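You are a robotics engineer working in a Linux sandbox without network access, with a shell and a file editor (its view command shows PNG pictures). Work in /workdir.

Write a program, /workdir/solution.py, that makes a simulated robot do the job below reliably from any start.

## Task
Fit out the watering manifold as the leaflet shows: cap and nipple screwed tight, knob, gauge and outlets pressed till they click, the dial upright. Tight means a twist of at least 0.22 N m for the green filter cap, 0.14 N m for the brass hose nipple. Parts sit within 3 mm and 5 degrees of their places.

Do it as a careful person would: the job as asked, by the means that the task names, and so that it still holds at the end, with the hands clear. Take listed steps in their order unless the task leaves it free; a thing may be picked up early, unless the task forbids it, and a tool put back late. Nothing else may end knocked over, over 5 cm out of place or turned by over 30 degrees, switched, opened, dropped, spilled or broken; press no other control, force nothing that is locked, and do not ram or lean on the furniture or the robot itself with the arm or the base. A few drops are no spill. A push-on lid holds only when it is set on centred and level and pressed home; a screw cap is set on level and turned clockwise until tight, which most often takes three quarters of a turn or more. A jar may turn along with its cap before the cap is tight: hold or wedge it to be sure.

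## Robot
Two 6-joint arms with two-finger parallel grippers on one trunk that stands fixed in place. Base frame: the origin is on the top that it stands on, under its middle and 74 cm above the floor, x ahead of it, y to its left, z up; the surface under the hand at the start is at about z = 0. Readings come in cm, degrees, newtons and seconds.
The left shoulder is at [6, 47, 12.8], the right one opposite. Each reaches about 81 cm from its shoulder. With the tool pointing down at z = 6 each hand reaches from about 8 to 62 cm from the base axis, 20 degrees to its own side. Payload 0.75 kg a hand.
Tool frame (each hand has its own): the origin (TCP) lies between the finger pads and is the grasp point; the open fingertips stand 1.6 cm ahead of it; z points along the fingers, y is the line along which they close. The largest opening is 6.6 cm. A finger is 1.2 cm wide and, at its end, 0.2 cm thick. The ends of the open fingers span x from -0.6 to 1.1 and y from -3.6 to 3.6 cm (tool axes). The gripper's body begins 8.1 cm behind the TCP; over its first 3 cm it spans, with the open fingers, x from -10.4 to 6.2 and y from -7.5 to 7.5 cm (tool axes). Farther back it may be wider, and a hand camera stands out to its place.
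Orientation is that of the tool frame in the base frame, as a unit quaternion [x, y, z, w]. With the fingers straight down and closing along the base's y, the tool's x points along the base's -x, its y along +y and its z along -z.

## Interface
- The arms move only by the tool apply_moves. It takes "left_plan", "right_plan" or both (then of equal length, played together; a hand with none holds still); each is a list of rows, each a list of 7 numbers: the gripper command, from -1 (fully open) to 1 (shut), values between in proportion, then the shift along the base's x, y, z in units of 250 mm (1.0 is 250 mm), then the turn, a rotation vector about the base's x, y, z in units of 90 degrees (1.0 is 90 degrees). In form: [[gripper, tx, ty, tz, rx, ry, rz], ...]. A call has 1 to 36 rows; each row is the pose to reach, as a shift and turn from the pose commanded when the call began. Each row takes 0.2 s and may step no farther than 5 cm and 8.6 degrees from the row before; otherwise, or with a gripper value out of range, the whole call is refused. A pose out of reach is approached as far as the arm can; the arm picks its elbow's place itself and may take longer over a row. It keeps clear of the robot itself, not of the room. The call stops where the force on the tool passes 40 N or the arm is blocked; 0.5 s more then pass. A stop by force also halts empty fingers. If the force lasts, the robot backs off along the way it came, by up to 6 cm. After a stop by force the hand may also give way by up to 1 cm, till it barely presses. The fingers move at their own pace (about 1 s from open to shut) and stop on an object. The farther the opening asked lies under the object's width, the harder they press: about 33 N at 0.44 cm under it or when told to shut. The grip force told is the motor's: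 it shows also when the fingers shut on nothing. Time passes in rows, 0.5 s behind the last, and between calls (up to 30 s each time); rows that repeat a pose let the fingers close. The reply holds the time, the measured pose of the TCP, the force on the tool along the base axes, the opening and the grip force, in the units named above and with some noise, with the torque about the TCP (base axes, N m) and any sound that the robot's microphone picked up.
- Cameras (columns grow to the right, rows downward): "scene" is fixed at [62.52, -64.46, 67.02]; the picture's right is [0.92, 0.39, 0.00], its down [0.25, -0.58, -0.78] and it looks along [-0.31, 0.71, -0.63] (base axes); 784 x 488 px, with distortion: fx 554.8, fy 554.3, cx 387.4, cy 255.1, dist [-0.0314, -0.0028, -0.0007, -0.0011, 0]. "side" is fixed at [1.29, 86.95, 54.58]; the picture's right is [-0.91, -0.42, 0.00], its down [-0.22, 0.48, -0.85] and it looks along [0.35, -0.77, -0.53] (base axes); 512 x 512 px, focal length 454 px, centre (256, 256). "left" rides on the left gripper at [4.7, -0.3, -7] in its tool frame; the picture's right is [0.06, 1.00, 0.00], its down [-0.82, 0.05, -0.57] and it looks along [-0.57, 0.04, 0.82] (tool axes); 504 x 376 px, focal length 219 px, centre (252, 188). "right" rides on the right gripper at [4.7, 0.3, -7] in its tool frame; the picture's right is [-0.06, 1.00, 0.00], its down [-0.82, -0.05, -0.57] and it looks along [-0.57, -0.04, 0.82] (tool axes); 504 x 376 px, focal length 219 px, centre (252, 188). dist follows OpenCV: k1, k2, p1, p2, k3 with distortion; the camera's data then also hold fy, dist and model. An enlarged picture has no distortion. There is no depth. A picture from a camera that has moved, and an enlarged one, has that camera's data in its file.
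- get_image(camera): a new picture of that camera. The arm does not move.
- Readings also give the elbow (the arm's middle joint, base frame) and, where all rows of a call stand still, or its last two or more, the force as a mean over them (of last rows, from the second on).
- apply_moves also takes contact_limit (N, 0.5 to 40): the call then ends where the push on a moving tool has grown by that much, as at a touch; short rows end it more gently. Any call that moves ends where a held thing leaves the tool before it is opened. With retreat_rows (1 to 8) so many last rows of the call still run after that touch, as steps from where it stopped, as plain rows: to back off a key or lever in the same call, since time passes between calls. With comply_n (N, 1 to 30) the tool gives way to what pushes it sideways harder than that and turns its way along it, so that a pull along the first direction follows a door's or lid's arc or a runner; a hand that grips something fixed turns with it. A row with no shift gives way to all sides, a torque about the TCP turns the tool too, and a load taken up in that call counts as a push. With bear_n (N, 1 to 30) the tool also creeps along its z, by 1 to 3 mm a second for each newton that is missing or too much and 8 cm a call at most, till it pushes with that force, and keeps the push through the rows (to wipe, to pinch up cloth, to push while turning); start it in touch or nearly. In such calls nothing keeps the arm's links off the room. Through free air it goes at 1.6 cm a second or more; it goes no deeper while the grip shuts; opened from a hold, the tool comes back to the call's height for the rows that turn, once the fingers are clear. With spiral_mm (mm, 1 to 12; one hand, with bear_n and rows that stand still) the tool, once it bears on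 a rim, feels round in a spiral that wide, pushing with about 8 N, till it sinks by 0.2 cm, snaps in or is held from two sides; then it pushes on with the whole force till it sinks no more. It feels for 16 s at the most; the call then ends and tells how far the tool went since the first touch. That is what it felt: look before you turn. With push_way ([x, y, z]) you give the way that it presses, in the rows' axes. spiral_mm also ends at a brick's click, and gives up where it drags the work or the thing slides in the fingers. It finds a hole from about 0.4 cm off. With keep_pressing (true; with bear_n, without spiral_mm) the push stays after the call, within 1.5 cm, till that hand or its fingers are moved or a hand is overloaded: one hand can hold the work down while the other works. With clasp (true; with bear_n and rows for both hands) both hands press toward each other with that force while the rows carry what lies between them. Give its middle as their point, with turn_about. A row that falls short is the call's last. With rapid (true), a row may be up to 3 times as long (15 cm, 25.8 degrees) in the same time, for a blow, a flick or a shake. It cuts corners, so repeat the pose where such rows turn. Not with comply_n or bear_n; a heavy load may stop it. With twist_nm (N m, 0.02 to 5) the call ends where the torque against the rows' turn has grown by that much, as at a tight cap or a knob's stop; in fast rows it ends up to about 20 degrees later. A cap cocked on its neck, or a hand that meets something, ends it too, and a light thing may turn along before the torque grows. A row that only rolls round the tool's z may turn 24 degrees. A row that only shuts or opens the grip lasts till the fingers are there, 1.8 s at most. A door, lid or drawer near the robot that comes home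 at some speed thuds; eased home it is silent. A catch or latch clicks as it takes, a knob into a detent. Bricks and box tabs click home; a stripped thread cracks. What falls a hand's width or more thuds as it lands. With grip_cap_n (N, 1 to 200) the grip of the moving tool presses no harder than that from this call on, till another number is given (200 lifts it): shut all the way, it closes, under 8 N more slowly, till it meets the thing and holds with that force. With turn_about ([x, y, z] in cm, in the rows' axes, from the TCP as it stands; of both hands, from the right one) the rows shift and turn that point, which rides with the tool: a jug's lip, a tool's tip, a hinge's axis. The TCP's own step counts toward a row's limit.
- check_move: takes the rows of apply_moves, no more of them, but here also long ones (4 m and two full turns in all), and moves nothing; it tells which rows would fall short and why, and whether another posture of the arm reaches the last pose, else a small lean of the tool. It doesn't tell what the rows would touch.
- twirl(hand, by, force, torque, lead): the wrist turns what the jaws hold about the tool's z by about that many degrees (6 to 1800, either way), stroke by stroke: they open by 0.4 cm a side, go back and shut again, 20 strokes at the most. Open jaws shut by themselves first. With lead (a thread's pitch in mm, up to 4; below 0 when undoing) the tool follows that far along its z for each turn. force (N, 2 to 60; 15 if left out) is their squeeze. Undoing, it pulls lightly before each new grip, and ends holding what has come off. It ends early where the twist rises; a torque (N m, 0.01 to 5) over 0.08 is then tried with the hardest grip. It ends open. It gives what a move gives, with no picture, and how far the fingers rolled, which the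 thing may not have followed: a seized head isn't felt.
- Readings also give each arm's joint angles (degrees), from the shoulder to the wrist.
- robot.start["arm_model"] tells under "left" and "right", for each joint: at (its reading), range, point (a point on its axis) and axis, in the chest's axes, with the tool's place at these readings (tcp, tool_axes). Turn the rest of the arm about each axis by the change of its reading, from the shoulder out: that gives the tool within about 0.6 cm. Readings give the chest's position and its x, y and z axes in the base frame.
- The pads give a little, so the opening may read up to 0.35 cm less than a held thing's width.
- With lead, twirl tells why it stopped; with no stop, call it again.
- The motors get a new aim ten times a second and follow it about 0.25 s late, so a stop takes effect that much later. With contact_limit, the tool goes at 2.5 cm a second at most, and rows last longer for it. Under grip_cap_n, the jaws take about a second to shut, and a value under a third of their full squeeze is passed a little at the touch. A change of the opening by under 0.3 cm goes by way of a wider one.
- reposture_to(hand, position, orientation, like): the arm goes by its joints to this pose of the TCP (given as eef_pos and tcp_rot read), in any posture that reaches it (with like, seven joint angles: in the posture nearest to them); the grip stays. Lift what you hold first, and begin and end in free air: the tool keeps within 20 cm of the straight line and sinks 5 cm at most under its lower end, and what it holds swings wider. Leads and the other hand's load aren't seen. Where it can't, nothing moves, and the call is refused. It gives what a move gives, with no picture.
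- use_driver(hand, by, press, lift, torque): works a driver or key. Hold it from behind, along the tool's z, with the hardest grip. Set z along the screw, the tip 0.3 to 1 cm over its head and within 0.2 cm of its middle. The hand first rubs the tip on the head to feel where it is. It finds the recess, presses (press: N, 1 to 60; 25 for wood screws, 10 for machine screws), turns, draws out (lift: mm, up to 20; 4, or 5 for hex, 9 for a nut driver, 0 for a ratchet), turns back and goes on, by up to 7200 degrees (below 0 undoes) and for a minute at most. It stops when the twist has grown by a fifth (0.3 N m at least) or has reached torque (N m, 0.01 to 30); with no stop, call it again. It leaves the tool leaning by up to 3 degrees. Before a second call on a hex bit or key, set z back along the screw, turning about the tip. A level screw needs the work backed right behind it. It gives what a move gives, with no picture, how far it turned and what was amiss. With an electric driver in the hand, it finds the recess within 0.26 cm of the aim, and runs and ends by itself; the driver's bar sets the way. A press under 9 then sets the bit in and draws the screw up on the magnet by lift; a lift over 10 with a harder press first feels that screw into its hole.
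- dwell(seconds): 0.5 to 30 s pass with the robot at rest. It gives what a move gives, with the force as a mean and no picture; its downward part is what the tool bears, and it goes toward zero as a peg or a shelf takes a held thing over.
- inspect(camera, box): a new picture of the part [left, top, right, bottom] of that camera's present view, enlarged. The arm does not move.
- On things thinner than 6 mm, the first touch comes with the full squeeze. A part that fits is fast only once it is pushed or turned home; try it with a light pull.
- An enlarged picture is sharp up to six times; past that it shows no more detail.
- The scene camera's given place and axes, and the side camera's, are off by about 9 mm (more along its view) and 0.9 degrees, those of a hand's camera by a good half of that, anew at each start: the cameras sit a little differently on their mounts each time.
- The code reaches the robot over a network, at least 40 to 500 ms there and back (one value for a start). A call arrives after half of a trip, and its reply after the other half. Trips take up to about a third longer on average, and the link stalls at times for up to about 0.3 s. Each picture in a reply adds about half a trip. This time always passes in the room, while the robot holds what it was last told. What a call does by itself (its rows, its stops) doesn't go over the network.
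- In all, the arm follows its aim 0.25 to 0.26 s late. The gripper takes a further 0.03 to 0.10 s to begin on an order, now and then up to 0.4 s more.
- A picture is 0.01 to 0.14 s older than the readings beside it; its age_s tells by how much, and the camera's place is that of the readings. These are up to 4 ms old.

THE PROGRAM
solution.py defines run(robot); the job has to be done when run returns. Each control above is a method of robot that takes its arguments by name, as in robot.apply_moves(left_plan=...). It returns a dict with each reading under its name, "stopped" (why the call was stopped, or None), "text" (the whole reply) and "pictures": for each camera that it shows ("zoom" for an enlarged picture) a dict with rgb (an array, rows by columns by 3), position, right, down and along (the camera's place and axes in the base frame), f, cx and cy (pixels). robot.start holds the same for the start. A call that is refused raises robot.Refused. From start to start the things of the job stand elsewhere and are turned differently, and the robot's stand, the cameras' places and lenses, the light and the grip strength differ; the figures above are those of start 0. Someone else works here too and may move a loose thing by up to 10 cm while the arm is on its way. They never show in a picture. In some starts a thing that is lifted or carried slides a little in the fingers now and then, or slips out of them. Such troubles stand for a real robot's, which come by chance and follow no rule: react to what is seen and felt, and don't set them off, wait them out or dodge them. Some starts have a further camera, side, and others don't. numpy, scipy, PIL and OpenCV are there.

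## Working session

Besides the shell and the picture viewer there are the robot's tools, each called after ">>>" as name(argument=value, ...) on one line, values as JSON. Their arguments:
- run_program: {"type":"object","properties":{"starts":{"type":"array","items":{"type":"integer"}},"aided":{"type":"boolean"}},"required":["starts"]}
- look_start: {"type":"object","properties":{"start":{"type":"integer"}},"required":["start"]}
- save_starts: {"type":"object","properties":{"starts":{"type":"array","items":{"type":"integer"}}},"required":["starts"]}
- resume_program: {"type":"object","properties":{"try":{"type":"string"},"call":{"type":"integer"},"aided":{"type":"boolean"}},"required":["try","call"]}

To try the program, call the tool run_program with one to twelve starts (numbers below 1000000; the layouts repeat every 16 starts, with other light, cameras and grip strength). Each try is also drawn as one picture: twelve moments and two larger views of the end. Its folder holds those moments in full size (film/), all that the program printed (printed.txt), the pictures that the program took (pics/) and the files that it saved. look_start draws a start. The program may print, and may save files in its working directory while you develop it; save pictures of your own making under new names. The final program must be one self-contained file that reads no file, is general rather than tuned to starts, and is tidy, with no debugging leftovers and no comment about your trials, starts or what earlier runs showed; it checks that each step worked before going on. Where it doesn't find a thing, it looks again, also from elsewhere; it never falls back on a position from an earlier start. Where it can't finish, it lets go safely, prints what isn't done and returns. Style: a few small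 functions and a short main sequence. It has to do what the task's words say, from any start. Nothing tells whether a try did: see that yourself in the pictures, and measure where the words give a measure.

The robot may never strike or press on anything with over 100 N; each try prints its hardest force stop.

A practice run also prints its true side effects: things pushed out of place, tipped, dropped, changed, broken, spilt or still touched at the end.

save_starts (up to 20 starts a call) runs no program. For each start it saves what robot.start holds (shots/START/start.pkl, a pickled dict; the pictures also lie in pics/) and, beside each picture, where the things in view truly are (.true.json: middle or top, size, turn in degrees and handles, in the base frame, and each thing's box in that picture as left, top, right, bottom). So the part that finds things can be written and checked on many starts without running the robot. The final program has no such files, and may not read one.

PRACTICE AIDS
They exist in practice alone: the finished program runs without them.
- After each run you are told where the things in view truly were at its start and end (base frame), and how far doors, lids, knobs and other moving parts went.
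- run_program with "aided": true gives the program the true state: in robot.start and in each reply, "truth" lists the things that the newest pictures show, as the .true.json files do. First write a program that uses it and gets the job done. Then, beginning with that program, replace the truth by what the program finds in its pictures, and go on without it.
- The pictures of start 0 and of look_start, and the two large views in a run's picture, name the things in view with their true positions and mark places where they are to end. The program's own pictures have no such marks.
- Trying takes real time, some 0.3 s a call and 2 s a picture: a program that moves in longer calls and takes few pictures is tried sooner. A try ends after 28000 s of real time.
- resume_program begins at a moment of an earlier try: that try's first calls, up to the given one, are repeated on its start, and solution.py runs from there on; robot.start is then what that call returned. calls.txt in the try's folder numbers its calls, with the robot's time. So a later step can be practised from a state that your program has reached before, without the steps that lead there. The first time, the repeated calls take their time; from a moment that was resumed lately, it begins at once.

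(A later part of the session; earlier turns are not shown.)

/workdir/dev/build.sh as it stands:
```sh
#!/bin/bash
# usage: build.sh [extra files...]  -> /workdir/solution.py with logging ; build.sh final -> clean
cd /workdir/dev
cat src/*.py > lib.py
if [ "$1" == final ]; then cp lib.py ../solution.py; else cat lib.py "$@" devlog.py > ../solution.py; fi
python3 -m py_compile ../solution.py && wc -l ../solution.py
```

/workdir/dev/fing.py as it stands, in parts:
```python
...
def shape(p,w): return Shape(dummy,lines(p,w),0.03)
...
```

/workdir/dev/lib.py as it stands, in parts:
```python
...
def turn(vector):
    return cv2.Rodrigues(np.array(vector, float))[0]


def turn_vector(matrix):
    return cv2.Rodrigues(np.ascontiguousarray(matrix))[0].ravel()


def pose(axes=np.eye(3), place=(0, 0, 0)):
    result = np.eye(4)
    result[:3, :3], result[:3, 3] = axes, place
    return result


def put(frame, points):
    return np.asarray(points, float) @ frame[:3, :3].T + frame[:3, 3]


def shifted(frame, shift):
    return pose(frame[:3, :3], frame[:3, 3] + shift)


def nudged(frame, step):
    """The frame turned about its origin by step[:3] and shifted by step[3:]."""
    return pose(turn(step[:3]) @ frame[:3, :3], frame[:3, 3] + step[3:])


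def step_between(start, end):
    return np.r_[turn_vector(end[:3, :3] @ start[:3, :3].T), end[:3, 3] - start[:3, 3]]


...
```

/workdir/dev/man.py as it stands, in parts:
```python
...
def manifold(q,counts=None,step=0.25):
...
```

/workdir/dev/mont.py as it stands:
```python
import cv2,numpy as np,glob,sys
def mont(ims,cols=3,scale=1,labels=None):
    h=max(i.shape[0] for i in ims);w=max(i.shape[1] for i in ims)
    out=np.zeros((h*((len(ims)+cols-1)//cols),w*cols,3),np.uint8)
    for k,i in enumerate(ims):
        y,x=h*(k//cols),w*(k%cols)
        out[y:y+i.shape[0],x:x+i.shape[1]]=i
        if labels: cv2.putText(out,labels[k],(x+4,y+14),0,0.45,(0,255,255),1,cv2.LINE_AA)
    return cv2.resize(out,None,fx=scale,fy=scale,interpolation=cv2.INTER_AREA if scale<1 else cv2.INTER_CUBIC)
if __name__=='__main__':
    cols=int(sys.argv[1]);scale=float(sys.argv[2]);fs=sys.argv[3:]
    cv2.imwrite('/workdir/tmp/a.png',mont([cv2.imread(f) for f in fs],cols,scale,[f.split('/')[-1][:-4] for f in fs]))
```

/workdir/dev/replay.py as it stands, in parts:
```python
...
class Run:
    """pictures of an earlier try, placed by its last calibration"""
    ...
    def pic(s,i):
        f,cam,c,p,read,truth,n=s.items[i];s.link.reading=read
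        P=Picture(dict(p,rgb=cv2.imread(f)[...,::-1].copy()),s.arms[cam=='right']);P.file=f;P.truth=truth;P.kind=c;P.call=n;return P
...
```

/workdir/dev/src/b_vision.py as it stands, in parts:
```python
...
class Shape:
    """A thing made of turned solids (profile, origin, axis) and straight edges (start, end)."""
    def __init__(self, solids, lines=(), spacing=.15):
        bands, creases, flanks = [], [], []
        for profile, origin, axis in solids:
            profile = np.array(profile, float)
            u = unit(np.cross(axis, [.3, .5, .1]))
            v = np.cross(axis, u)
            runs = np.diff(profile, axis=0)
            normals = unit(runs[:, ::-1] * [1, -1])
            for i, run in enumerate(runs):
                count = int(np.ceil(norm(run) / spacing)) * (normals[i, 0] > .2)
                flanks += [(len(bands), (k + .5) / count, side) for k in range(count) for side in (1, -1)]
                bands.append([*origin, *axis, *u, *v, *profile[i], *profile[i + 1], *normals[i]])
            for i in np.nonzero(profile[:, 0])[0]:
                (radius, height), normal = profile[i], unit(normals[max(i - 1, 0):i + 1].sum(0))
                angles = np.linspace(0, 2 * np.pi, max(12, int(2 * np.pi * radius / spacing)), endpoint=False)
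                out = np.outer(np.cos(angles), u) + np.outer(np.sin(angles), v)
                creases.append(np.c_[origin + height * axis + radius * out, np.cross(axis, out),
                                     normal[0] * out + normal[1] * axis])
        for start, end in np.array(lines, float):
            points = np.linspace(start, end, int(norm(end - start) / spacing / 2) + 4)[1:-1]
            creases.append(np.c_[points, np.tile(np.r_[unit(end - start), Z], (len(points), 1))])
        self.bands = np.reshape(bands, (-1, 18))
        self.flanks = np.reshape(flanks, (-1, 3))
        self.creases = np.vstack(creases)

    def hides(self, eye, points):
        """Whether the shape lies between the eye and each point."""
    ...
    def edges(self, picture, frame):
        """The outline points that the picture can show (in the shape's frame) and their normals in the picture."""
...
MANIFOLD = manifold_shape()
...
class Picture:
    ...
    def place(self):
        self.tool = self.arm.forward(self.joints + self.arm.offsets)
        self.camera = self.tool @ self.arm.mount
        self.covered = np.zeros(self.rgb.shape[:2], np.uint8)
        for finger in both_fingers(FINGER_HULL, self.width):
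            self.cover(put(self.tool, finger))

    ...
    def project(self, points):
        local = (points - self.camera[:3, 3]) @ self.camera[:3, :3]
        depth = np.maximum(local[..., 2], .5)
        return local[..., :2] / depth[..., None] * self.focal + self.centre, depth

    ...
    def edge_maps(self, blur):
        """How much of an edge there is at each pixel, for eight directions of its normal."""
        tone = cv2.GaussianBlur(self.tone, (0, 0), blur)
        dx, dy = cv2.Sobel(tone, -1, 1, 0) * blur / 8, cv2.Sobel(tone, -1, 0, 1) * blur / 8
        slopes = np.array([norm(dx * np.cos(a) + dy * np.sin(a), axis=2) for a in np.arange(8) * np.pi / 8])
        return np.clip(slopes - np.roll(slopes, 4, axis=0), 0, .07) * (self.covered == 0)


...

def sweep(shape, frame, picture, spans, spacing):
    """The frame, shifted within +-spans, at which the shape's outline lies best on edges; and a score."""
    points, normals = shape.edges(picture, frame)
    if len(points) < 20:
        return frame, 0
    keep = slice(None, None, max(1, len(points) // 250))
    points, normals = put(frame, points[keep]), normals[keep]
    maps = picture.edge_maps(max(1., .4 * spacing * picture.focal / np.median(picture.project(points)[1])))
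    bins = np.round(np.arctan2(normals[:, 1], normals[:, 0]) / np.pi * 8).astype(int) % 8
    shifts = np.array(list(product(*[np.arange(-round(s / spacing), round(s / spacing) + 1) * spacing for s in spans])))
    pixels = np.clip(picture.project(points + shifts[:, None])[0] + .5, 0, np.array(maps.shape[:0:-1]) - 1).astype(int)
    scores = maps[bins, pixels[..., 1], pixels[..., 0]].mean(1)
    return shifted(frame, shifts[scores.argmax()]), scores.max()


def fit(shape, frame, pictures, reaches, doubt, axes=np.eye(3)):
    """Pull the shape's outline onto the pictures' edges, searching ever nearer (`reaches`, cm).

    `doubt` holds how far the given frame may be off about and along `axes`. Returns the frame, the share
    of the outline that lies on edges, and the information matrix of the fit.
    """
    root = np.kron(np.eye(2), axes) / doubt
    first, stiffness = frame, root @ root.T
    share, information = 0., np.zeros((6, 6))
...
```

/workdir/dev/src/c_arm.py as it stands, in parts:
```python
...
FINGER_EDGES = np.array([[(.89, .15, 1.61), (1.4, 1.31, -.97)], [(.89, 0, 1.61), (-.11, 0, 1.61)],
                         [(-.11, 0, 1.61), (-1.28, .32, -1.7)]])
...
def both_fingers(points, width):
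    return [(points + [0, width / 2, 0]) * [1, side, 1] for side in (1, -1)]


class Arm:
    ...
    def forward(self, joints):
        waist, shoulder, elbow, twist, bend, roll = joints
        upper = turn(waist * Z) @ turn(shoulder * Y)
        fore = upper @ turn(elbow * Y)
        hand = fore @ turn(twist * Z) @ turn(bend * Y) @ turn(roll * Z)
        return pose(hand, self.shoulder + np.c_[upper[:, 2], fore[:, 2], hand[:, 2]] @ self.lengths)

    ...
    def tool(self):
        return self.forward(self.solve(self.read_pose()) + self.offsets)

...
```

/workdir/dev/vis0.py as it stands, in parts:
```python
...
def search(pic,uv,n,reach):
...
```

```bash
cd /workdir; cat dev/src/f_room.py dev/src/g_plan.py dev/x2.py dev/devlog.py dev/replay.py
```

```text
# ---------------------------------------------------------------- keeping clear

CELL, CORNER, GRID = .25, np.array([-20., -85.]), (420, 680)
MARGINS = (.25, .5, 1, 1.75)


def cells(points):
    """Row and column of the table's grid under each point."""
    index = np.clip((np.asarray(points)[..., :2] - CORNER) / CELL + .5, 0, np.array(GRID) - 1).astype(int)
    return index[..., 0], index[..., 1]


def stamp(heights, points, radius, top):
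    """Raise the height map to `top` within `radius` of the points' convex hull."""
    hull, area = cv2.convexHull(np.int32(np.c_[cells(points)][:, ::-1])), np.zeros(GRID, np.uint8)
    cv2.fillConvexPoly(area, hull, 1)
    cv2.polylines(area, [hull], True, 1, max(1, int(2 * radius / CELL + .5)))
    np.maximum(heights, area * np.float32(top), out=heights)


def surface(kind, frame=np.eye(4), count=12):
    """Points on the circles of a part's profile: one row of points for each corner of the profile."""
    angles = np.linspace(0, 2 * np.pi, count, endpoint=False)
    return put(frame, [np.c_[r * np.cos(angles), r * np.sin(angles), np.full(count, z)] for r, z in PROFILES[kind]])


def block_points(xs, ys, zs, spacing=1.3):
    """Points on the faces of a box."""
    ticks = [np.linspace(a, b, int((b - a) / spacing) + 2) for a, b in (xs, ys, zs)]
    points = np.array(list(product(*ticks)))
    return points[((points == points.min(0)) | (points == points.max(0))).any(1)]


HAND_BODY = np.vstack([block_points((-3.8, 3.8), (-7.7, 7.7), (-11, -7.7)), block_points((3, 6.5), (-2, 2), (-8, -5.3)),
                       block_points((-10.8, 6.5), (-4, 4), (-12, -7.7), 1.7),
                       block_points((-4.5, 4.5), (-4.5, 4.5), (-23, -13), 3)])
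FINGER_BODY = np.array([(-.11 - .35 * back + x * (1 + .55 * back), y * (.15 + .45 * back), 1.61 - back)
                        for back in (0, .5, 1, 1.7, 2.5, 3.5, 4.5, 6, 7.5) for x in (0, .5, 1) for y in (0, .5, 1)])


def hand_points(opening):
    return np.vstack([HAND_BODY, *both_fingers(FINGER_BODY, opening)])


class Room:
    """The heights of everything that the hands must keep off, widened by several margins."""

    def __init__(self, heights):
        kernels = [cv2.getStructuringElement(cv2.MORPH_ELLIPSE, (2 * int(m / CELL) + 1,) * 2) for m in MARGINS]
        self.heights, self.widened = heights, np.array([cv2.dilate(heights, kernel) for kernel in kernels])

    def clearance(self, points):
        """How many of the margins the points keep."""
        return int((self.widened[(slice(None), *cells(points))] <= points[:, 2]).all(1).sum())


def fixed_heights(arms, manifold, free_to):
    """The robot, the manifold, and the leaflets and the wall, taken to rise from x = `free_to` on."""
    x = CORNER[0] + CELL * np.arange(GRID[0], dtype=np.float32)
    heights = np.repeat(np.where(x > max(67, free_to + 5), 99, np.maximum(x - free_to, 0) * 1.4)[:, None], GRID[1], 1)
    stamp(heights, [(0, 0)], 5.5, 5)
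    stamp(heights, [(0, 0), (-10, 0)], 4, 99)
    for arm in arms:
        for radius, top in ((10.8, 1), (7.5, 8.5), (5.5, 18)):
            stamp(heights, [arm.shoulder], radius, top)
    if manifold is not None:
        stamp(heights, put(manifold, list(product((-PLATE_X, PLATE_X), (-PLATE_Y, PLATE_Y), [0]))), 0, PLATE_TOP)
        for start, end, radius in PIPES:
            stamp(heights, put(manifold, [(*start, 0), (*end, 0)]), radius, PIPE_Z + radius)
        for profile, at in UPRIGHTS:
            for radius, top in profile[1:4:2]:
                stamp(heights, put(manifold, [(*at, 0)]), radius, top)
    return heights


def travel(arm, goal, room, load=np.zeros((0, 3))):
    """Move to a tool pose by the first of several ways that keeps the hand and its load clear."""
    start, points = arm.tool, np.vstack([hand_points(max(arm.width, arm.opening)), load])

    def raised(tool, height):
        for lift in np.arange(height - tool[2, 3], 0, -1.):
            if arm.slack(shifted(tool, lift * Z)) > -radians(6):
                return [shifted(tool, lift * Z)]
        return []

    def risk(path):
        risks = []
        for tool in path:
            near_end = min(norm(tool[:2, 3] - end[:2, 3]) for end in (start, goal)) < 2.5
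            risks.append((1 if near_end else 3) - room.clearance(put(tool, points) - (.3 if near_end else 1.5) * Z))
        return np.maximum(risks, 0).sum()

    middle = pose(tool_axes(0, 0), (30, 25 * arm.side, 24))
    ways = [[start, *raised(start, height), *via, *raised(goal, height), goal]
            for via in ([], [middle]) for height in (0, 13, 16, 20, 25)]
    best = None
    for way in ways:
        path = joint_path(arm, way)
        best = min(best or (np.inf,), (risk(path), path), key=lambda item: item[0])
        if best[0] == 0:
            break
    if arm.follow(best[1])['stopped']:
        raise Trouble('the arm was stopped on its way')
    if norm(arm.tool[:3, 3] - goal[:3, 3]) > 3:
        raise Trouble('the arm did not arrive')


# ---------------------------------------------------------------- choosing grasps

# For each part: the height of the grip point, the width there, and how far the fingertips reach below it.
GRIPS = {'ring': (.26, 4.6, .2), 'screen': (4.9, 2.42, 1), 'cap': (2.8, 4.7, 1.4), 'nipple': (1.05, 2.86, .8),
         'knob': (2.5, 3, .75), 'gauge': (2.95, 4, .8), 'plug': (2.2, 1.6, .75), 'dripper': (2.1, 1.9, .7),
         'mister': (5.7, 1.54, .8)}
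SCREWED = {'cap': .22, 'nipple': .14}
YAWS = radians(np.arange(0, 360, 15))


class Part:
    """A part and where it is: the frame has its origin at the foot and z along the axis."""

    def __init__(self, kind, frame):
        self.kind, self.frame, self.seated = kind, frame, False
        self.radius, self.height = np.max(PROFILES[kind], axis=0)

    @property
    def middle(self):
        return put(self.frame, (0, 0, self.height / 2))

    @property
    def upright(self):
        return self.frame[2, 2] > np.cos(radians(6))

    @property
    def opening(self):
        return min(GRIPS[self.kind][1] + 1.3, 6.6)


def pad_point(down, depth):
    """The middle of the pad at `depth` above its lowest corner, for a direction `down` in the tool frame."""
    levels = PAD @ down
    lowest = levels.argmax()
    sides = (slice(None, lowest + 1), slice(None, lowest - 1, -1))
    return np.mean([[np.interp(levels[lowest] - depth, levels[side], c) for c in PAD[side].T] for side in sides], axis=0)


def grasp_pose(part, yaw, lean):
    """The tool pose that takes the part with the fingers closing across its axis."""
    height, width, depth = GRIPS[part.kind]
    axis = part.frame[:3, 2]
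    axes = tool_axes(yaw, lean)
    axes = turn(np.cross(axes[:, 1], unit(axes[:, 1] - (axes[:, 1] @ axis) * axis))) @ axes
    if abs(axis[2]) < .9:
        height = min(height, part.height / 2 + .4)
        depth = min(depth, put(part.frame, height * Z)[2] - surface(part.kind, part.frame)[..., 2].min() - .25)
    pad = pad_point(-axes[2], max(depth, .2))
    if part.kind in SCREWED and lean == 0:
        pad[0] = 0
    return pose(axes, put(part.frame, height * Z) - axes @ pad)


def pose_cost(arm, tool, points, room):
    """How unwelcome a tool pose is, with the approach from above; infinite where it cannot be used."""
    slack = min(arm.slack(tool), arm.slack(shifted(tool, 4 * Z)) + radians(5))
    if slack < 0:
        return np.inf
    joints = arm.solve(tool)
    crowding = (np.inf, 4, 1.5, .4, 0)[room.clearance(put(tool, points))]
    return crowding + 6 * max(0, radians(20) - slack) + .25 * abs(joints[5] - joints[0]) + .3 * abs(joints[3])


def picks(arms, part, room):
    """The usable grasps of a part where it lies: (cost, arm, yaw, lean)."""
    axis, points = part.frame[:3, 2], hand_points(part.opening)
    yaws = YAWS if abs(axis[2]) > .97 else np.arctan2(axis[1], axis[0]) + np.array([0, np.pi])
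    found = []
    for lean, yaw in product(radians([-35, -25, -12, 0, 10, 20, 30, 40, 48, 55]), yaws):
        tool = grasp_pose(part, yaw, lean)
        for arm in arms:
            cost = pose_cost(arm, tool, points, room) + lean_cost(lean)
            if cost < np.inf:
                found.append((cost, arm, yaw, lean))
    return sorted(found, key=lambda item: item[0])


def lean_cost(lean):
    return 5 * (lean - radians(8)) ** 2


def best_move(part, grasps, goals, room):
    """The cheapest grasp and goal frame with which a hand can bring the part to one of the goals."""
    points, best, tried = hand_points(GRIPS[part.kind][1] + .8), None, set()
    for cost, arm, yaw, lean in grasps:
        held = inv(grasp_pose(part, yaw, lean)) @ part.frame
        key = arm, tuple(np.round(held[:3, 2 if len(goals) > 1 else 0], 2))
        if key in tried or (best and cost > best[0]):
            continue
        tried.add(key)
        for goal in goals:
            tool = goal @ inv(held)
            total = cost + pose_cost(arm, tool, points, room) + lean_cost(np.arcsin(-tool[2, 0]))
            if total < (best[0] if best else np.inf) and tool[2, 2] < -.5:
                best = total, arm, yaw, lean, goal
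    return best


def spun(frame):
    return [frame @ pose(turn(yaw * Z)) for yaw in YAWS]


def say(*a):
    print(*a, file=open('say.txt', 'a'))


class Job:
    def __init__(self, robot):
        self.link = Link(robot)
        self.arms = [Arm(self.link, 'left'), Arm(self.link, 'right')]
        self.cal = Calibration(self.arms)
        self.parts = []

    def room(self, without=None):
        free_to = max([47.5] + ([without.middle[0] + 2] if without else []))
        heights = fixed_heights(self.arms, self.cal.manifold, free_to)
        for part in self.parts:
            if part is not without:
                points = surface(part.kind, part.frame).reshape(-1, 3)
                stamp(heights, points, 0, points[:, 2].max())
        return Room(heights)

    def park(self, arm):
        goal = pose(tool_axes(0, 0), (30, 50 * arm.side, 26))
        if norm(arm.tool[:3, 3] - goal[:3, 3]) > 8:
            travel(arm, goal, self.room())

    def use(self, arm):
        self.park(self.arms[arm.side > 0])

    def calibrate(self, arm):
        s, cal = arm.side, self.cal
        self.use(arm)
        known = cal.manifold is not None
        for x, y in ((35, 8), (41, 8), (29, 8), (35, 20), (35, 0)):
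            travel(arm, pose(tool_axes(0, 0), (x, y * s, 29)), self.room())
            p = arm.look()
            W, share, H = spot_manifold(p, cal.manifold, (3, 3, 1), range(-9, 10, 3)) if known else spot_manifold(p, pose(place=(x, 5, 0)), (7, 15, 0), range(-16, 17, 4))
            say(arm.name, 'first', round(share, 2), W[:3, 3])
            if share > .5:
                cal.note_manifold(p, W, H)
                break
        for y, yaw, lean, d in ((0, 0, 20, 17), (0, -50, 25, 15), (3, -100, 0, 15), (10, -40, -10, 14), (5, 70, 10, 15)):
            target = put(cal.manifold, (0, y * s, 4))
            for k in range(30):
                A = tool_axes(radians(yaw * s), radians(lean))
                G = pose(A, target - d * A[:, 2] - 1.5 * A[:, 0])
                if arm.slack(G) > 0: break
                target = target + unit((arm.shoulder - target) * [1, 1, 0])
            travel(arm, G, self.room())
            p = arm.look()
            W, share, H = spot_manifold(p, cal.manifold, (2, 2, .5), (-4, 0, 4))
            e = step_between(cal.manifold, W)
            if share > .5:
                cal.note_manifold(p, W, H)
            say(k, round(share, 2), np.degrees(e[:3]), e[3:])
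        for x, y, lean in ((14, 21, -8), (28, 21, 0), (41, 21, 0), (49, 21, 6), (49, 44, 6), (41, 44, 0), (28, 44, 0)):
            travel(arm, pose(tool_axes(0, radians(lean)), (x, y * s, 28)), self.room())
            arm.look()
            if y == 21 and x < 30:
                arm.grip(3.)
                say('fingers', cal.note_fingers(arm.look(put(arm.tool, (0, 0, .8)), 4)))
                arm.grip(6.6)
        v = cal.values
        say(np.degrees(v[:9]), v[9:12], '\n', np.degrees(v[12:21]), v[21:24], cal.manifold[:3, 3], np.sqrt((cal.misfit(v)[28:].reshape(-1, 6) ** 2).mean(1)))
        _pk.dump((cal.guess, v), open('cal.pkl', 'wb'))


def truth_parts():
    seen = {}
    for _, _, r, _ in LOG:
        for t in r.get('truth') or []:
            seen[(t['name'], round(t['centre'][0]), round(t['centre'][1]))] = t
    parts = []
    for t in seen.values():
        kind = t['name'].split()[-1]
        if kind in PROFILES and t['tilt'] < 3:
            parts.append(Part(kind, pose(turn(radians(t['yaw']) * Z), (*t['centre'][:2], t['foot_top_z'][0]))))
    return parts


def brief(r):
    return ' | '.join(l for l in r['text'].split('\n') if not any(k in l for k in ('elbow', 'chest', 'angles', 'tcp_rot', 'allow', 'truth')))


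def measure(arm, part):
    p = arm.look(part.middle, max(part.height, 2 * part.radius) + 4)
    W, _ = sweep(SHAPES[part.kind], part.frame, p, (1.2, 1.2, .4), .2)
    W, share, H = fit(SHAPES[part.kind], W, [p], (.3, .2, .1, .05), (.003, .003, .003, 1, 1, .3))
    say('measure', part.kind, round(share, 2), W[:3, 3] - part.frame[:3, 3])
    part.frame = W


def run(robot):
    job = Job(robot)
    for arm in job.arms:
        job.calibrate(arm)
    job.parts = truth_parts()
    todo = [('ring', 0, FILTER_Y, 5.05, 6.89), ('screen', 0, FILTER_Y, 2., 6.89), ('cap', 0, FILTER_Y, 5.5, 6.89), ('nipple', 0, NIPPLE_Y, 4.6, 5.8),
            ('knob', 0, KNOB_Y, 4.15, 5.35), ('gauge', 0, GAUGE_Y, 4.15, 5.35), ('plug', 3, OUTLET_YS[1], 4.15, 5.35), ('dripper', -3, OUTLET_YS[0], 4.15, 5.35), ('mister', 3, OUTLET_YS[3], 4.15, 5.35)]
    for kind, x, y, z, mouth in todo:
        goal = job.cal.manifold @ pose(place=(x, y, z))
        options = []
        for part in job.parts:
            if part.kind == kind and not part.seated:
                room = job.room(part)
                g = [o for o in picks(job.arms, part, room) if kind not in SCREWED or o[3] == 0]
                m = best_move(part, g, spun(goal), room)
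                if m: options.append((m, part, room))
        if not options:
            say('no plan', kind); continue
        (cost, arm, yaw, lean, goal), part, room = min(options, key=lambda o: o[0][0])
        say('\n==', kind, arm.name, round(cost, 1), np.degrees([yaw, lean]), 'call', len(LOG), job.link.reading['time_s'])
        job.use(arm)
        arm.opening = part.opening
        G = grasp_pose(part, yaw, lean)
        travel(arm, shifted(G, 7 * Z), room)
        measure(arm, part)
        G = grasp_pose(part, yaw, lean)
        arm.glide(shifted(G, (part.height - GRIPS[kind][0] + 1.8) * Z))
        measure(arm, part)
        G = grasp_pose(part, yaw, lean)
        arm.glide(shifted(G, .2 * Z), 1.)
        n = len(LOG); miss = arm.settle(G, np.array([.3, 0, 1]), .1); say('settle', len(LOG) - n, miss)
        held = inv(arm.tool) @ part.frame
        r = arm.grip(0)
        say('grip', arm.width, r[arm.name + '_finger_force'])
        arm.glide(shifted(arm.tool, 4 * Z))
        lift = mouth - z + 1.5
        travel(arm, shifted(goal, lift * Z) @ inv(held), room, surface(kind, held).reshape(-1, 3))
        for k in range(2):
            p = arm.look(put(arm.tool @ held, (0, 0, part.height / 2)), max(part.height, 2 * part.radius) + 2)
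            W, share, H = fit(SHAPES[kind], p.tool @ held, [p], (.3, .2, .1, .05), (.02, .03, .02, .3, .2, .3), p.tool[:3, :3])
            e = step_between(held, inv(p.tool) @ W); held = inv(p.tool) @ W
            p = arm.look(put(goal, (0, 0, mouth - z)), 11)
            p.cover(surface(kind, p.tool @ held).reshape(-1, 3))
            M, sh, H = fit(MANIFOLD, job.cal.manifold, [p], (.3, .2, .1, .05), (.005,) * 3 + (.2,) * 3)
            local = M @ inv(job.cal.manifold) @ goal
            say('held', round(share, 2), np.degrees(e[:3]), e[3:], held[:3, 3], 'man', round(sh, 2), (local - goal)[:3, 3], 'w', arm.width)
            G = shifted(local, (mouth - z + .45) * Z) @ inv(held)
            if k == 0: arm.glide(shifted(G, .2 * Z), 1.)
            n = len(LOG); miss = arm.settle(G, held[:3, 3], .06, .2); say('settle', len(LOG) - n, miss)
        depth = lambda: (inv(local) @ arm.tool @ held)[:3, 3]
        if kind == 'ring':
            r = arm.glide(shifted(arm.tool, -(depth()[2] - .1) * Z), .3); say(depth(), brief(r))
        elif kind in SCREWED:
            r = arm.play([np.zeros(6)] * 8, bear_n=5); say(depth(), brief(r))
            for k in range(3):
                r = job.link.call('twirl', hand=arm.name, by=400, force=20, torque=SCREWED[kind] * 1.3, lead=2); say(depth(), brief(r))
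                arm.look(put(goal, (0, 0, 2)), 10)
                if 'twist' in r['text'] or r['stopped']: break
        else:
            for force in (8, 14, 22, 30) if kind != 'screen' else (4,):
                r = arm.play([np.zeros(6)] * (8 if force < 10 else 5), bear_n=force, spiral_mm=5, push_way=[0, 0, -1]); say(force, depth(), brief(r))
                if 'click' in r['text']: break
        arm.grip(GRIPS[kind][1] + .8)
        part.frame = arm.tool @ held; part.seated = True
        arm.glide(shifted(arm.tool, 5 * Z))
        measure(arm, part)
        say('seat', (inv(job.cal.manifold) @ part.frame)[:3, 3])
    for arm in job.arms:
        job.park(arm)


# ---- development wrapper (not part of the final program)
import pickle as _pk, time as _tm, traceback as _tb
LOG = []
_call = Link.call
def _logged(self, name, **k):
    r = _call(self, name, **k)
    LOG.append((name, k, {a: b for a, b in r.items() if a != 'pictures'}, {c: {a: b for a, b in p.items() if a != 'rgb'} for c, p in r.get('pictures', {}).items()}))
    return r
Link.call = _logged
_run = run
def run(robot):
    np.set_printoptions(precision=2, suppress=True, linewidth=200)
    LOG.append(('start', {}, {a: v for a, v in robot.start.items() if a != 'pictures'}, {c: {a: b for a, b in p.items() if a != 'rgb'} for c, p in robot.start['pictures'].items()}))
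    t = _tm.time()
    try:
        _run(robot)
    except Exception:
        print(_tb.format_exc())
    finally:
        _pk.dump(LOG, open('log.pkl', 'wb'))
        print('calls', len(LOG), 'real', round(_tm.time() - t), 'cpu', round(_tm.process_time()))
import os;os.environ['OMP_NUM_THREADS']='1'
from lib import *
import pickle,json,glob,time
from mont import mont
np.set_printoptions(precision=2,suppress=True,linewidth=200)
class Run:
    """pictures of an earlier try, placed by its last calibration"""
    def __init__(s,d):
        s.d=d=d if '/' in d else '/workdir/runs/'+d
        s.L=pickle.load(open(d+'/log.pkl','rb'));fs=sorted(f for f in glob.glob(d+'/pics/*.png') if '/000_' not in f)
        class R: pass
        r=R();r.start=dict(s.L[0][2]);r.start['pictures']={c:dict(p,rgb=np.zeros((376,504,3),np.uint8)) for c,p in s.L[0][3].items()}
        s.link=Link(r);s.arms=[Arm(s.link,'left'),Arm(s.link,'right')];s.cal=Calibration(s.arms)
        if os.path.exists(d+'/cal.pkl'):
            s.cal.guess,s.cal.values=pickle.load(open(d+'/cal.pkl','rb'));s.cal.adopt(s.cal.values)
        s.items=[];read=r.start;k=0
        for n,(name,kw,rep,pics) in enumerate(s.L[1:]):
            if 'left_eef_pos' in rep: read=rep
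            for c,p in pics.items():
                s.items.append((fs[k] if k<len(fs) else None,kw.get('camera'),c,p,read,rep.get('truth'),n+1));k+=1
    def pic(s,i):
        f,cam,c,p,read,truth,n=s.items[i];s.link.reading=read
        P=Picture(dict(p,rgb=cv2.imread(f)[...,::-1].copy()),s.arms[cam=='right']);P.file=f;P.truth=truth;P.kind=c;P.call=n;return P
    def find(s,num): return s.pic([i for i,t in enumerate(s.items) if f'/{num:03d}_' in t[0]][0])
def draw(pic,items,z=2,mask=False):
    im=cv2.resize(pic.rgb[...,::-1],None,fx=z,fy=z,interpolation=cv2.INTER_CUBIC)
    for shape,W in items:
        for u in pic.project(put(W,shape.edges(pic,W)[0]))[0]: cv2.circle(im,tuple(np.round(((u+.5)*z-.5)*16).astype(int)),10,(255,0,255),-1,cv2.LINE_AA,4)
    if mask: cv2.polylines(im,[c*z for c in cv2.findContours(pic.covered,cv2.RETR_LIST,cv2.CHAIN_APPROX_SIMPLE)[0]],True,(0,255,255))
    return im
def show(ims,cols=3,scale=1,labels=None): cv2.imwrite('/workdir/tmp/a.png',mont(ims,cols,scale,labels))
```

View /workdir/start0/pics/000_scene.png

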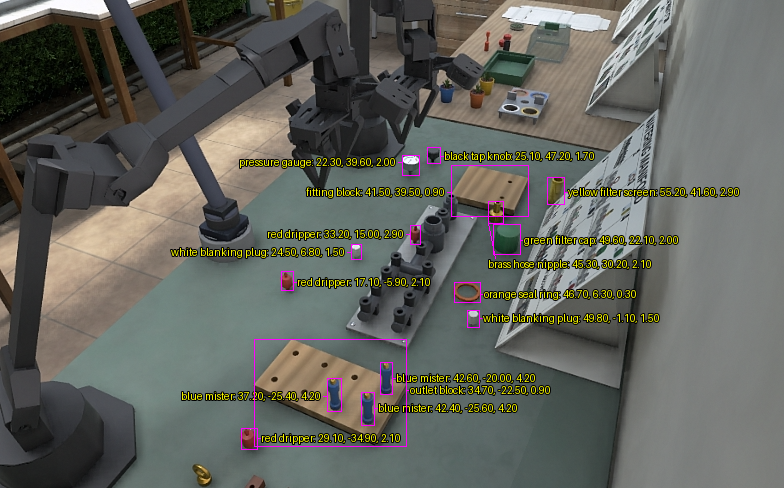

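```bash
cd /workdir; cat dev/mont.py; ls runs/009_start3 runs/009_start3/pics | head -120; cat runs/009_start3/say.txt | cut -c1-330 | head -120
```

```text
import cv2,numpy as np,glob,sys
def mont(ims,cols=3,scale=1,labels=None):
    h=max(i.shape[0] for i in ims);w=max(i.shape[1] for i in ims)
    out=np.zeros((h*((len(ims)+cols-1)//cols),w*cols,3),np.uint8)
    for k,i in enumerate(ims):
        y,x=h*(k//cols),w*(k%cols)
        out[y:y+i.shape[0],x:x+i.shape[1]]=i
        if labels: cv2.putText(out,labels[k],(x+4,y+14),0,0.45,(0,255,255),1,cv2.LINE_AA)
    return cv2.resize(out,None,fx=scale,fy=scale,interpolation=cv2.INTER_AREA if scale<1 else cv2.INTER_CUBIC)
if __name__=='__main__':
    cols=int(sys.argv[1]);scale=float(sys.argv[2]);fs=sys.argv[3:]
    cv2.imwrite('/workdir/tmp/a.png',mont([cv2.imread(f) for f in fs],cols,scale,[f.split('/')[-1][:-4] for f in fs]))
runs/009_start3:
cal.pkl
calls.txt
film
film.png
log.pkl
pics
printed.txt
say.txt
solution.py

runs/009_start3/pics:
000_left.json
000_left.png
000_right.json
000_right.png
000_scene.json
000_scene.png
000_side.json
000_side.png
004_left.json
004_left.png
006_left.json
006_left.png
009_left.json
009_left.png
012_left.json
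012_left.png
014_left.json
014_left.png
017_left.json
017_left.png
020_left.json
020_left.png
023_zoom.json
023_zoom.png
026_left.json
026_left.png
029_zoom.json
029_zoom.png
032_left.json
032_left.png
035_left.json
035_left.png
037_left.json
037_left.png
040_left.json
040_left.png
042_left.json
042_left.png
045_right.json
045_right.png
047_right.json
047_right.png
050_right.json
050_right.png
052_right.json
052_right.png
055_right.json
055_right.png
058_right.json
058_right.png
060_right.json
060_right.png
063_zoom.json
063_zoom.png
067_right.json
067_right.png
069_zoom.json
069_zoom.png
073_right.json
073_right.png
075_right.json
075_right.png
077_right.json
077_right.png
080_right.json
080_right.png
082_right.json
082_right.png
085_zoom.json
085_zoom.png
087_zoom.json
087_zoom.png
094_zoom.json
094_zoom.png
095_zoom.json
095_zoom.png
105_zoom.json
105_zoom.png
107_zoom.json
107_zoom.png
120_zoom.json
120_zoom.png
left first 0.76 [30.22 -1.68 -0.67]
0 0.42 [-1.7  -0.08 -0.09] [-0.1  -1.06 -0.03]
0 0.45 [-1.78  0.75  0.62] [ 0.35 -0.57  0.96]
0 0.48 [-0.91 -0.59  0.41] [ 0.97 -1.02  0.65]
0 0.77 [-3.52 -0.52  0.55] [ 0.81 -0.67  0.84]
1 0.78 [-3.66 -1.94 -0.73] [ 1.53 -0.95  0.66]
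fingers False
fingers False
[-0.09 -0.04  0.12  0.15  0.16 -4.89  0.11 -0.43 -0.16] [-0.26 -0.21 -0.3 ] 
 [-0.  0.  0. -0. -0.  0.  0. -0.  0.] [0. 0. 0.] [31.76 -2.35 -0.26] [4.78 6.12 6.15]
right first 0.64 [31.11 -0.45  0.81]
0 0.6 [-1.15 -0.42 -0.25] [0.05 0.55 0.9 ]
0 0.63 [-1.09 -1.68  0.03] [0.6  0.31 0.54]
0 0.66 [ 0.49 -0.02 -0.14] [ 0.53  0.41 -0.44]
0 0.65 [ 0.87  0.11 -0.13] [-0.07  0.03  0.04]
0 0.63 [-0.59  0.34 -0.13] [-0.12  0.06 -0.07]
fingers True
fingers True
[ 0.63 -0.95  3.03  0.25 -0.41  0.    1.23 -2.03 -0.02] [ 0.27  0.16 -1.  ] 
 [-0.12  0.16 -0.12 -0.97  1.6   2.79 -0.31 -0.02  0.03] [0.11 0.3  0.4 ] [31.31 -1.28  0.08] [4.14 7.7  2.85 0.84 0.78 0.68 0.26 0.83 0.86 0.15 0.19]

== ring left 1.7 [0. 0.] call 66 112.0
measure ring 0.71 [-1.25  0.39  0.16]
measure ring 0.9 [-0.51  0.35  0.32]
settle 1 [-0.04 -0.03  0.03]
grip 0.01 23.6
held 0.33 [-0.09  0.03 -0.  ] [-0.01 -0.04  0.02] [ 0.39 -0.07  1.66] man 0.23 [ 0.06  0.06 -0.02] w 0.01
settle 7 [ 0.01 -0.06  0.03]
held 0.32 [0.01 0.02 0.  ] [ 0.03  0.02 -0.07] [ 0.42 -0.05  1.59] man 0.24 [ 0.   -0.01 -0.07] w 0.01
settle 7 [ 0.13 -0.31  0.84]
[-0.26 -0.23  0.92] time_s: 147.8 | left_eef_pos: [31.71, 4.0, 8.3] | left_force: [1.5, -4.5, 9.4] | left_moment: [0.24, 0.08, 0.01] | left_width: 0.01 | left_finger_force: 24.4 | right_eef_pos: [28.18, -43.45, 28.37] | right_force: [1.9, -1.1, 0.0] | right_moment: [0.03, 0.0, -0.02] | right_width: 6.59 | right_finger_force: 0.1
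measure ring 0.45 [ 0.24  0.18 -0.46]
seat [0.01 7.21 5.5 ]
no plan screen

== cap left 0.2 [0. 0.] call 98 155.3
```

```bash
cd /workdir; python3 - <<'E'
import re
s=open('dev/src/b_vision.py').read()
a=s.index('def sweep(');b=s.index('def fit(')
new='''def search(shape, frame, picture, spans, count):
    """Frames within +-spans (turns, shifts) of a frame at which the outline lies well on edges, best first."""
    points, normals = shape.edges(picture, frame)
    if len(points) < 20:
        return [frame]
    keep = slice(None, None, max(1, len(points) // 200))
    points = put(frame, points[keep])
    pivot, depth = points.mean(0), np.median(picture.project(points)[1])
    bins = np.round(np.arctan2(normals[keep, 1], normals[keep, 0]) / np.pi * 8).astype(int) % 8
    lens = picture.camera[:3, :3].T * [[picture.focal], [picture.focal], [1]]
    random, spans = np.random.default_rng(count), np.array(spans, float)
    steps, grain = random.uniform(-1, 1, (count, 6)) * spans, shape.spacing * 3
    for shrink in (1, .7, .5, .35, .25, .18):
        maps = picture.edge_maps(max(1., .6 * shrink * grain * picture.focal / depth))
        turns, scores = Rotation.from_rotvec(steps[:, :3]).as_matrix(), []
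        views = lens @ np.dstack([turns, (pivot + steps[:, 3:] - picture.camera[:3, 3])[..., None]])
        for some in np.array_split(np.float32(views), len(views) // 500 + 1):
            x, y, z = np.moveaxis(some @ np.float32(np.c_[points - pivot, np.ones(len(points))].T), 1, 0)
            column, row = (np.clip(v / z + np.float32(c + .5), 0, last - 1).astype(np.int32)
                           for v, c, last in zip((x, y), picture.centre, maps.shape[:0:-1]))
            scores.append(maps[bins, row, column].mean(1))
        order = np.argsort(-np.concatenate(scores))[:int(60 * shrink)]
        best, jitter = steps[order], np.minimum(spans, np.repeat([grain / shape.size, grain], 3)) * shrink * .6
        steps = np.vstack([best, np.repeat(best, int(30 / shrink), 0)])
        steps[len(best):] += random.normal(size=(len(steps) - len(best), 6)) * jitter
    return [pose(turn(step[:3]), pivot + step[3:]) @ shifted(frame, -pivot) for step in best]


'''
open('dev/src/b_vision.py','w').write(s[:b].replace("        self.creases = np.vstack(creases)\n","        self.creases = np.vstack(creases)\n        self.spacing, self.size = spacing, norm(self.creases[:, :3].std(0))\n")+new+s[b:])
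E
dev/build.sh final; cat > dev/u1.py <<'E'
from replay import *
import sys
for d in sorted(glob.glob('/workdir/runs/00[89]*')):
    if not os.path.exists(d+'/log.pkl'): continue
    R=Run(d)
    for a in R.arms: a.offsets=np.zeros(6); a.mount=a.design_mount
    for cam in ('left','right'):
        idx=[i for i,t in enumerate(R.items) if t[1]==cam and t[2]!='zoom'][:1]
        for i in idx:
            p=R.pic(i); t=time.time()
            c=search(MANIFOLD,pose(place=(35,5,0)),p,(.09,.09,.3,8,15,1.2),30000); t1=time.time()-t
            W,sh,H=fit(MANIFOLD,c[0],[p],(.5,.3,.2,.1),(.1,.1,.1,2,2,2))
            print(d[-11:],cam,i,round(sh,2),np.degrees(turn_vector(W[:3,:3])),W[:3,3],round(t1,2),round(time.time()-t,2), step_between(c[0],W)[3:])
E
cd dev; python3 u1.py
```

```text
760 ../solution.py
/008_start0 left 4 0.73 [-1.09  0.75  1.75] [37.34  8.22 -0.25] 1.51 1.67 [-0.01 -0.05  0.05]
/008_start0 right 22 0.71 [-0.31  0.42 -4.1 ] [37.77  9.65 -0.54] 1.29 1.44 [ 0.04 -0.06  0.11]
/008_start1 left 4 0.61 [ 1.1  -1.47  1.29] [36.37  4.14  0.75] 1.29 1.41 [-0.04  0.03  0.22]
/008_start1 right 22 0.69 [-0.17  0.02 -2.73] [37.15  3.73  0.95] 1.26 1.36 [-0.05 -0.04  0.01]
008_start10 left 4 0.57 [ 2.25 -0.72  1.38] [31.38 -6.89 -0.19] 1.26 1.31 [-0.08  0.15  0.51]
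008_start10 right 22 0.18 [-6.8  -1.53  7.81] [42.14 17.81  0.41] 1.29 1.43 [ 0.19  0.1  -0.23]
008_start15 left 4 0.69 [-2.39 -0.49 -0.92] [36.63 12.19 -1.22] 1.33 1.45 [-0.08 -0.03  0.05]
008_start15 right 22 0.66 [0.29 0.64 1.78] [35.59 13.73 -0.04] 1.37 1.45 [-0.14 -0.28  0.32]
/008_start3 left 4 0.69 [-3.23 -0.64 -0.78] [31.21 -2.7   0.34] 1.34 1.4 [-0.07  0.58  0.84]
/008_start5 left 4 0.77 [-2.24  2.16  1.26] [35.52 12.95  0.1 ] 1.25 1.32 [-0.06 -0.02 -0.02]
/008_start5 right 22 0.68 [-0.42  0.78  4.2 ] [34.18 13.46  0.07] 1.25 1.33 [-0.09 -0.05  0.03]
/009_start3 left 0 0.76 [-0.65  1.68 -0.64] [30.22 -1.68 -0.67] 1.29 1.4 [-0.12  0.05  0.32]
/009_start3 right 15 0.57 [ 0.23 -0.63  3.45] [31.15 -0.5   0.51] 1.38 1.53 [-0.08  0.04  0.26]
/009_start4 left 0 0.72 [-4.37  3.4  -8.64] [33.68  1.73  1.48] 1.43 1.57 [-0.09 -0.02  0.07]
/009_start4 right 15 0.73 [2.06 3.2  1.71] [35.35  4.93  0.22] 1.22 1.38 [ 0.01 -0.03  0.22]
```

```bash
cd /workdir; python3 - <<'E'
s=open('dev/src/b_vision.py').read()
a=s.index('def sweep(');b=s.index('def search(')
s=s[:a]+s[b:]
s=s.rstrip('\n')+'''


def locate(shape, frame, picture, spans, count=3000):
    """Search for a shape within +-spans of a frame and fit it; returns what `fit` returns."""
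    reaches, doubt = np.array([2.5, 2, 1.4, .8, .4]) * shape.spacing, np.maximum(spans, 1e-3)
    starts, spots = [], []
    for start in search(shape, frame, picture, spans, count):
        spot = picture.project(put(start, shape.creases[::20, :3]))[0]
        if all(abs(spot - other).max() > 4 for other in spots):
            starts.append(start)
            spots.append(spot)
    return max((fit(shape, start, [picture], reaches, doubt) for start in starts[:3]), key=lambda found: found[1])


'''
open('dev/src/b_vision.py','w').write(s)
E
cat > dev/src/d_calib.py <<'E'
# ---------------------------------------------------------------- calibration

class Calibration:
    """The manifold's pose, the arms' joint offsets and the cameras' mounts, from all sightings so far."""

    DOUBT = np.r_[np.tile(np.r_[radians([.3, .3, .3, 3, 3, 3]), radians([.6] * 3), [.6] * 3], 2), 1, 50, 50, .3]

    def __init__(self, arms):
        self.arms, self.values = arms, np.zeros(28)
        self.sightings, self.fingers = {}, []
        self.guess = self.manifold = None

    def adopt(self, values):
        for arm, own in zip(self.arms, values[:24].reshape(2, 12)):
            arm.offsets, arm.mount = own[:6], nudged(arm.design_mount, own[6:])
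        if self.guess is not None:
            self.manifold = nudged(self.guess, np.r_[0, 0, values[24:]])

    def miss(self, picture):
        """How far a sighting is from what the calibration predicts, in units of its own uncertainty."""
        arm, (seen, anchor, weight, _) = picture.arm, self.sightings[picture]
        camera = arm.forward(picture.joints + arm.offsets) @ arm.mount
        return weight @ step_between(camera @ seen @ anchor, self.manifold @ anchor)

    def misfit(self, values):
        self.adopt(values)
        misses = [self.miss(picture) for picture in self.sightings]
        misses += [weight @ step_between(arm.mount @ seen, np.eye(4)) for arm, seen, weight in self.fingers]
        return np.concatenate([values / self.DOUBT] + [miss / (1 + miss @ miss / 40) ** .35 for miss in misses])

    def update(self):
        self.values = least_squares(self.misfit, self.values, x_scale=np.minimum(self.DOUBT, 1), max_nfev=8, ftol=1e-3).x
        self.adopt(self.values)

    @staticmethod
    def weight(information, transfer, noise):
        spread = transfer @ inv(information + 1e-3 * np.eye(6)) @ transfer.T + np.diag(np.repeat(noise, 3) ** 2)
        return np.linalg.cholesky(inv(spread)).T

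    def note_manifold(self, picture, frame, spans, count=3000):
        """Search a picture for the manifold around a frame, and keep the best sighting of that picture."""
        picture.place()
        frame, share, information = locate(MANIFOLD, frame, picture, spans, count)
        points, transfer = MANIFOLD.edges(picture, frame)[0], np.eye(6)
        if len(points) > 500 and share > self.sightings.get(picture, [.45])[-1]:
            if self.guess is None:
                self.guess = pose(turn(np.arctan2(frame[1, 0], frame[0, 0]) * Z), frame[:3, 3] * [1, 1, 0])
            transfer[3:, :3] = np.cross(frame[:3, :3] @ points.mean(0), np.eye(3))
            weight = self.weight(information, transfer, (radians(.12), .03))
            self.sightings[picture] = inv(picture.camera) @ frame, pose(place=points.mean(0)), weight, share
            self.update()

    def note_fingers(self, picture):
        """Take in where a picture shows the fingertips."""
        shape = Shape([], np.vstack(both_fingers(FINGER_EDGES, picture.width)), .05)
        picture.covered[:] = 0
        frame, share, information = locate(shape, picture.tool, picture, (.005, .005, .005, 1, 1, 1), 10000)
        if share > .6:
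            weight = self.weight(information, np.kron(np.eye(2), picture.tool[:3, :3].T), (radians(.2), .015))
            self.fingers.append((picture.arm, inv(picture.camera) @ frame, weight))
            self.update()
        return share

    def agreeing(self, arm):
        return [picture for picture in self.sightings if picture.arm is arm and norm(self.miss(picture)) < 4.5]


E
dev/build.sh final; cat > dev/u2.py <<'E'
from replay import *
import sys
for d in sys.argv[1:]:
    R=Run(d); old=R.cal.values.copy(); cal=Calibration(R.arms); cal.adopt(cal.values)
    t=time.time()
    for arm in R.arms:
        mine=[i for i,t_ in enumerate(R.items) if t_[1]==arm.name]
        fz=[i for i in mine if R.items[i][2]=='zoom'][:2]
        print(d,arm.name,'fingers',[round(cal.note_fingers(R.pic(i)),2) for i in fz])
        ps=[R.pic(i) for i in mine if R.items[i][2]!='zoom'][:6]
        for k,p in enumerate(ps):
            if cal.manifold is None: cal.note_manifold(p,pose(place=(35,5,0)),(.09,.09,.3,8,15,1.2),30000)
            else: cal.note_manifold(p,cal.manifold,(.08,.08,.1,2.5,2.5,1.5),8000)
        print(' ',[(round(cal.sightings[p][-1],2),round(norm(cal.miss(p)),1)) if p in cal.sightings else None for p in ps])
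        for p in ps:
            if p not in cal.agreeing(arm): cal.note_manifold(p,cal.manifold,(.02,.02,.02,.6,.6,.6))
        print(' ',[(round(cal.sightings[p][-1],2),round(norm(cal.miss(p)),1)) if p in cal.sightings else None for p in ps])
    v=cal.values
    print(np.degrees(v[:9]), v[9:12], '\n', np.degrees(v[12:21]), v[21:24], cal.manifold[:3, 3],round(time.time()-t,1))
    _=pickle.dump((cal.guess,v),open(R.d+'/cal2.pkl','wb'))
E
cd dev; python3 u2.py 009_start3 009_start4 2>&1 | sed 's/np.float64//g'
```

```text
751 ../solution.py
009_start3 left fingers [(1.0), (1.0)]
  [((0.76), (56.7)), ((0.75), (2.3)), ((0.74), (1.5)), ((0.73), (1.3)), ((0.79), (1.9)), ((0.78), (2.3))]
  [((0.76), (56.7)), ((0.75), (2.3)), ((0.74), (1.5)), ((0.73), (1.3)), ((0.79), (1.9)), ((0.78), (2.3))]
009_start3 right fingers [(1.0), (0.99)]
  [((0.64), (2.1)), ((0.6), (2.0)), ((0.66), (2.1)), ((0.66), (0.7)), ((0.65), (2.7)), ((0.63), (1.8))]
  [((0.64), (2.1)), ((0.6), (2.0)), ((0.66), (2.1)), ((0.66), (0.7)), ((0.65), (2.7)), ((0.63), (1.8))]
[-0.16  0.39 -0.12  1.42  3.05  0.14 -0.26 -0.48 -0.53] [-0.07 -0.49 -0.34] 
 [ 0.73  0.3  -0.37 -0.87  1.66  3.38 -0.23  0.01  0.04] [0.11 0.32 0.41] [30.66 -0.79  0.08] 25.9
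009_start4 left fingers [(1.0), (1.0)]
  [((0.72), (19.3)), ((0.73), (3.5)), ((0.75), (1.6)), ((0.69), (3.7)), ((0.72), (3.2)), ((0.74), (4.6))]
  [((0.72), (19.3)), ((0.73), (3.5)), ((0.75), (1.6)), ((0.69), (3.7)), ((0.72), (3.2)), ((0.74), (4.6))]
009_start4 right fingers [(1.0), (1.0)]
  [((0.73), (4.3)), ((0.75), (3.0)), ((0.78), (2.2)), ((0.7), (2.8)), ((0.74), (3.5)), ((0.73), (1.9))]
  [((0.73), (4.3)), ((0.75), (3.0)), ((0.78), (2.2)), ((0.7), (2.8)), ((0.74), (3.5)), ((0.73), (1.9))]
[-1.87  0.96 -0.58  5.43  1.31 -7.68 -0.82 -0.84 -0.27] [-0.49  0.03  0.26] 
 [ 1.77  0.56 -0.67 -3.6   0.03  0.38  0.3  -0.71  0.2 ] [ 0.81  0.04 -0.41] [36.02  4.37  0.02] 30.0
```

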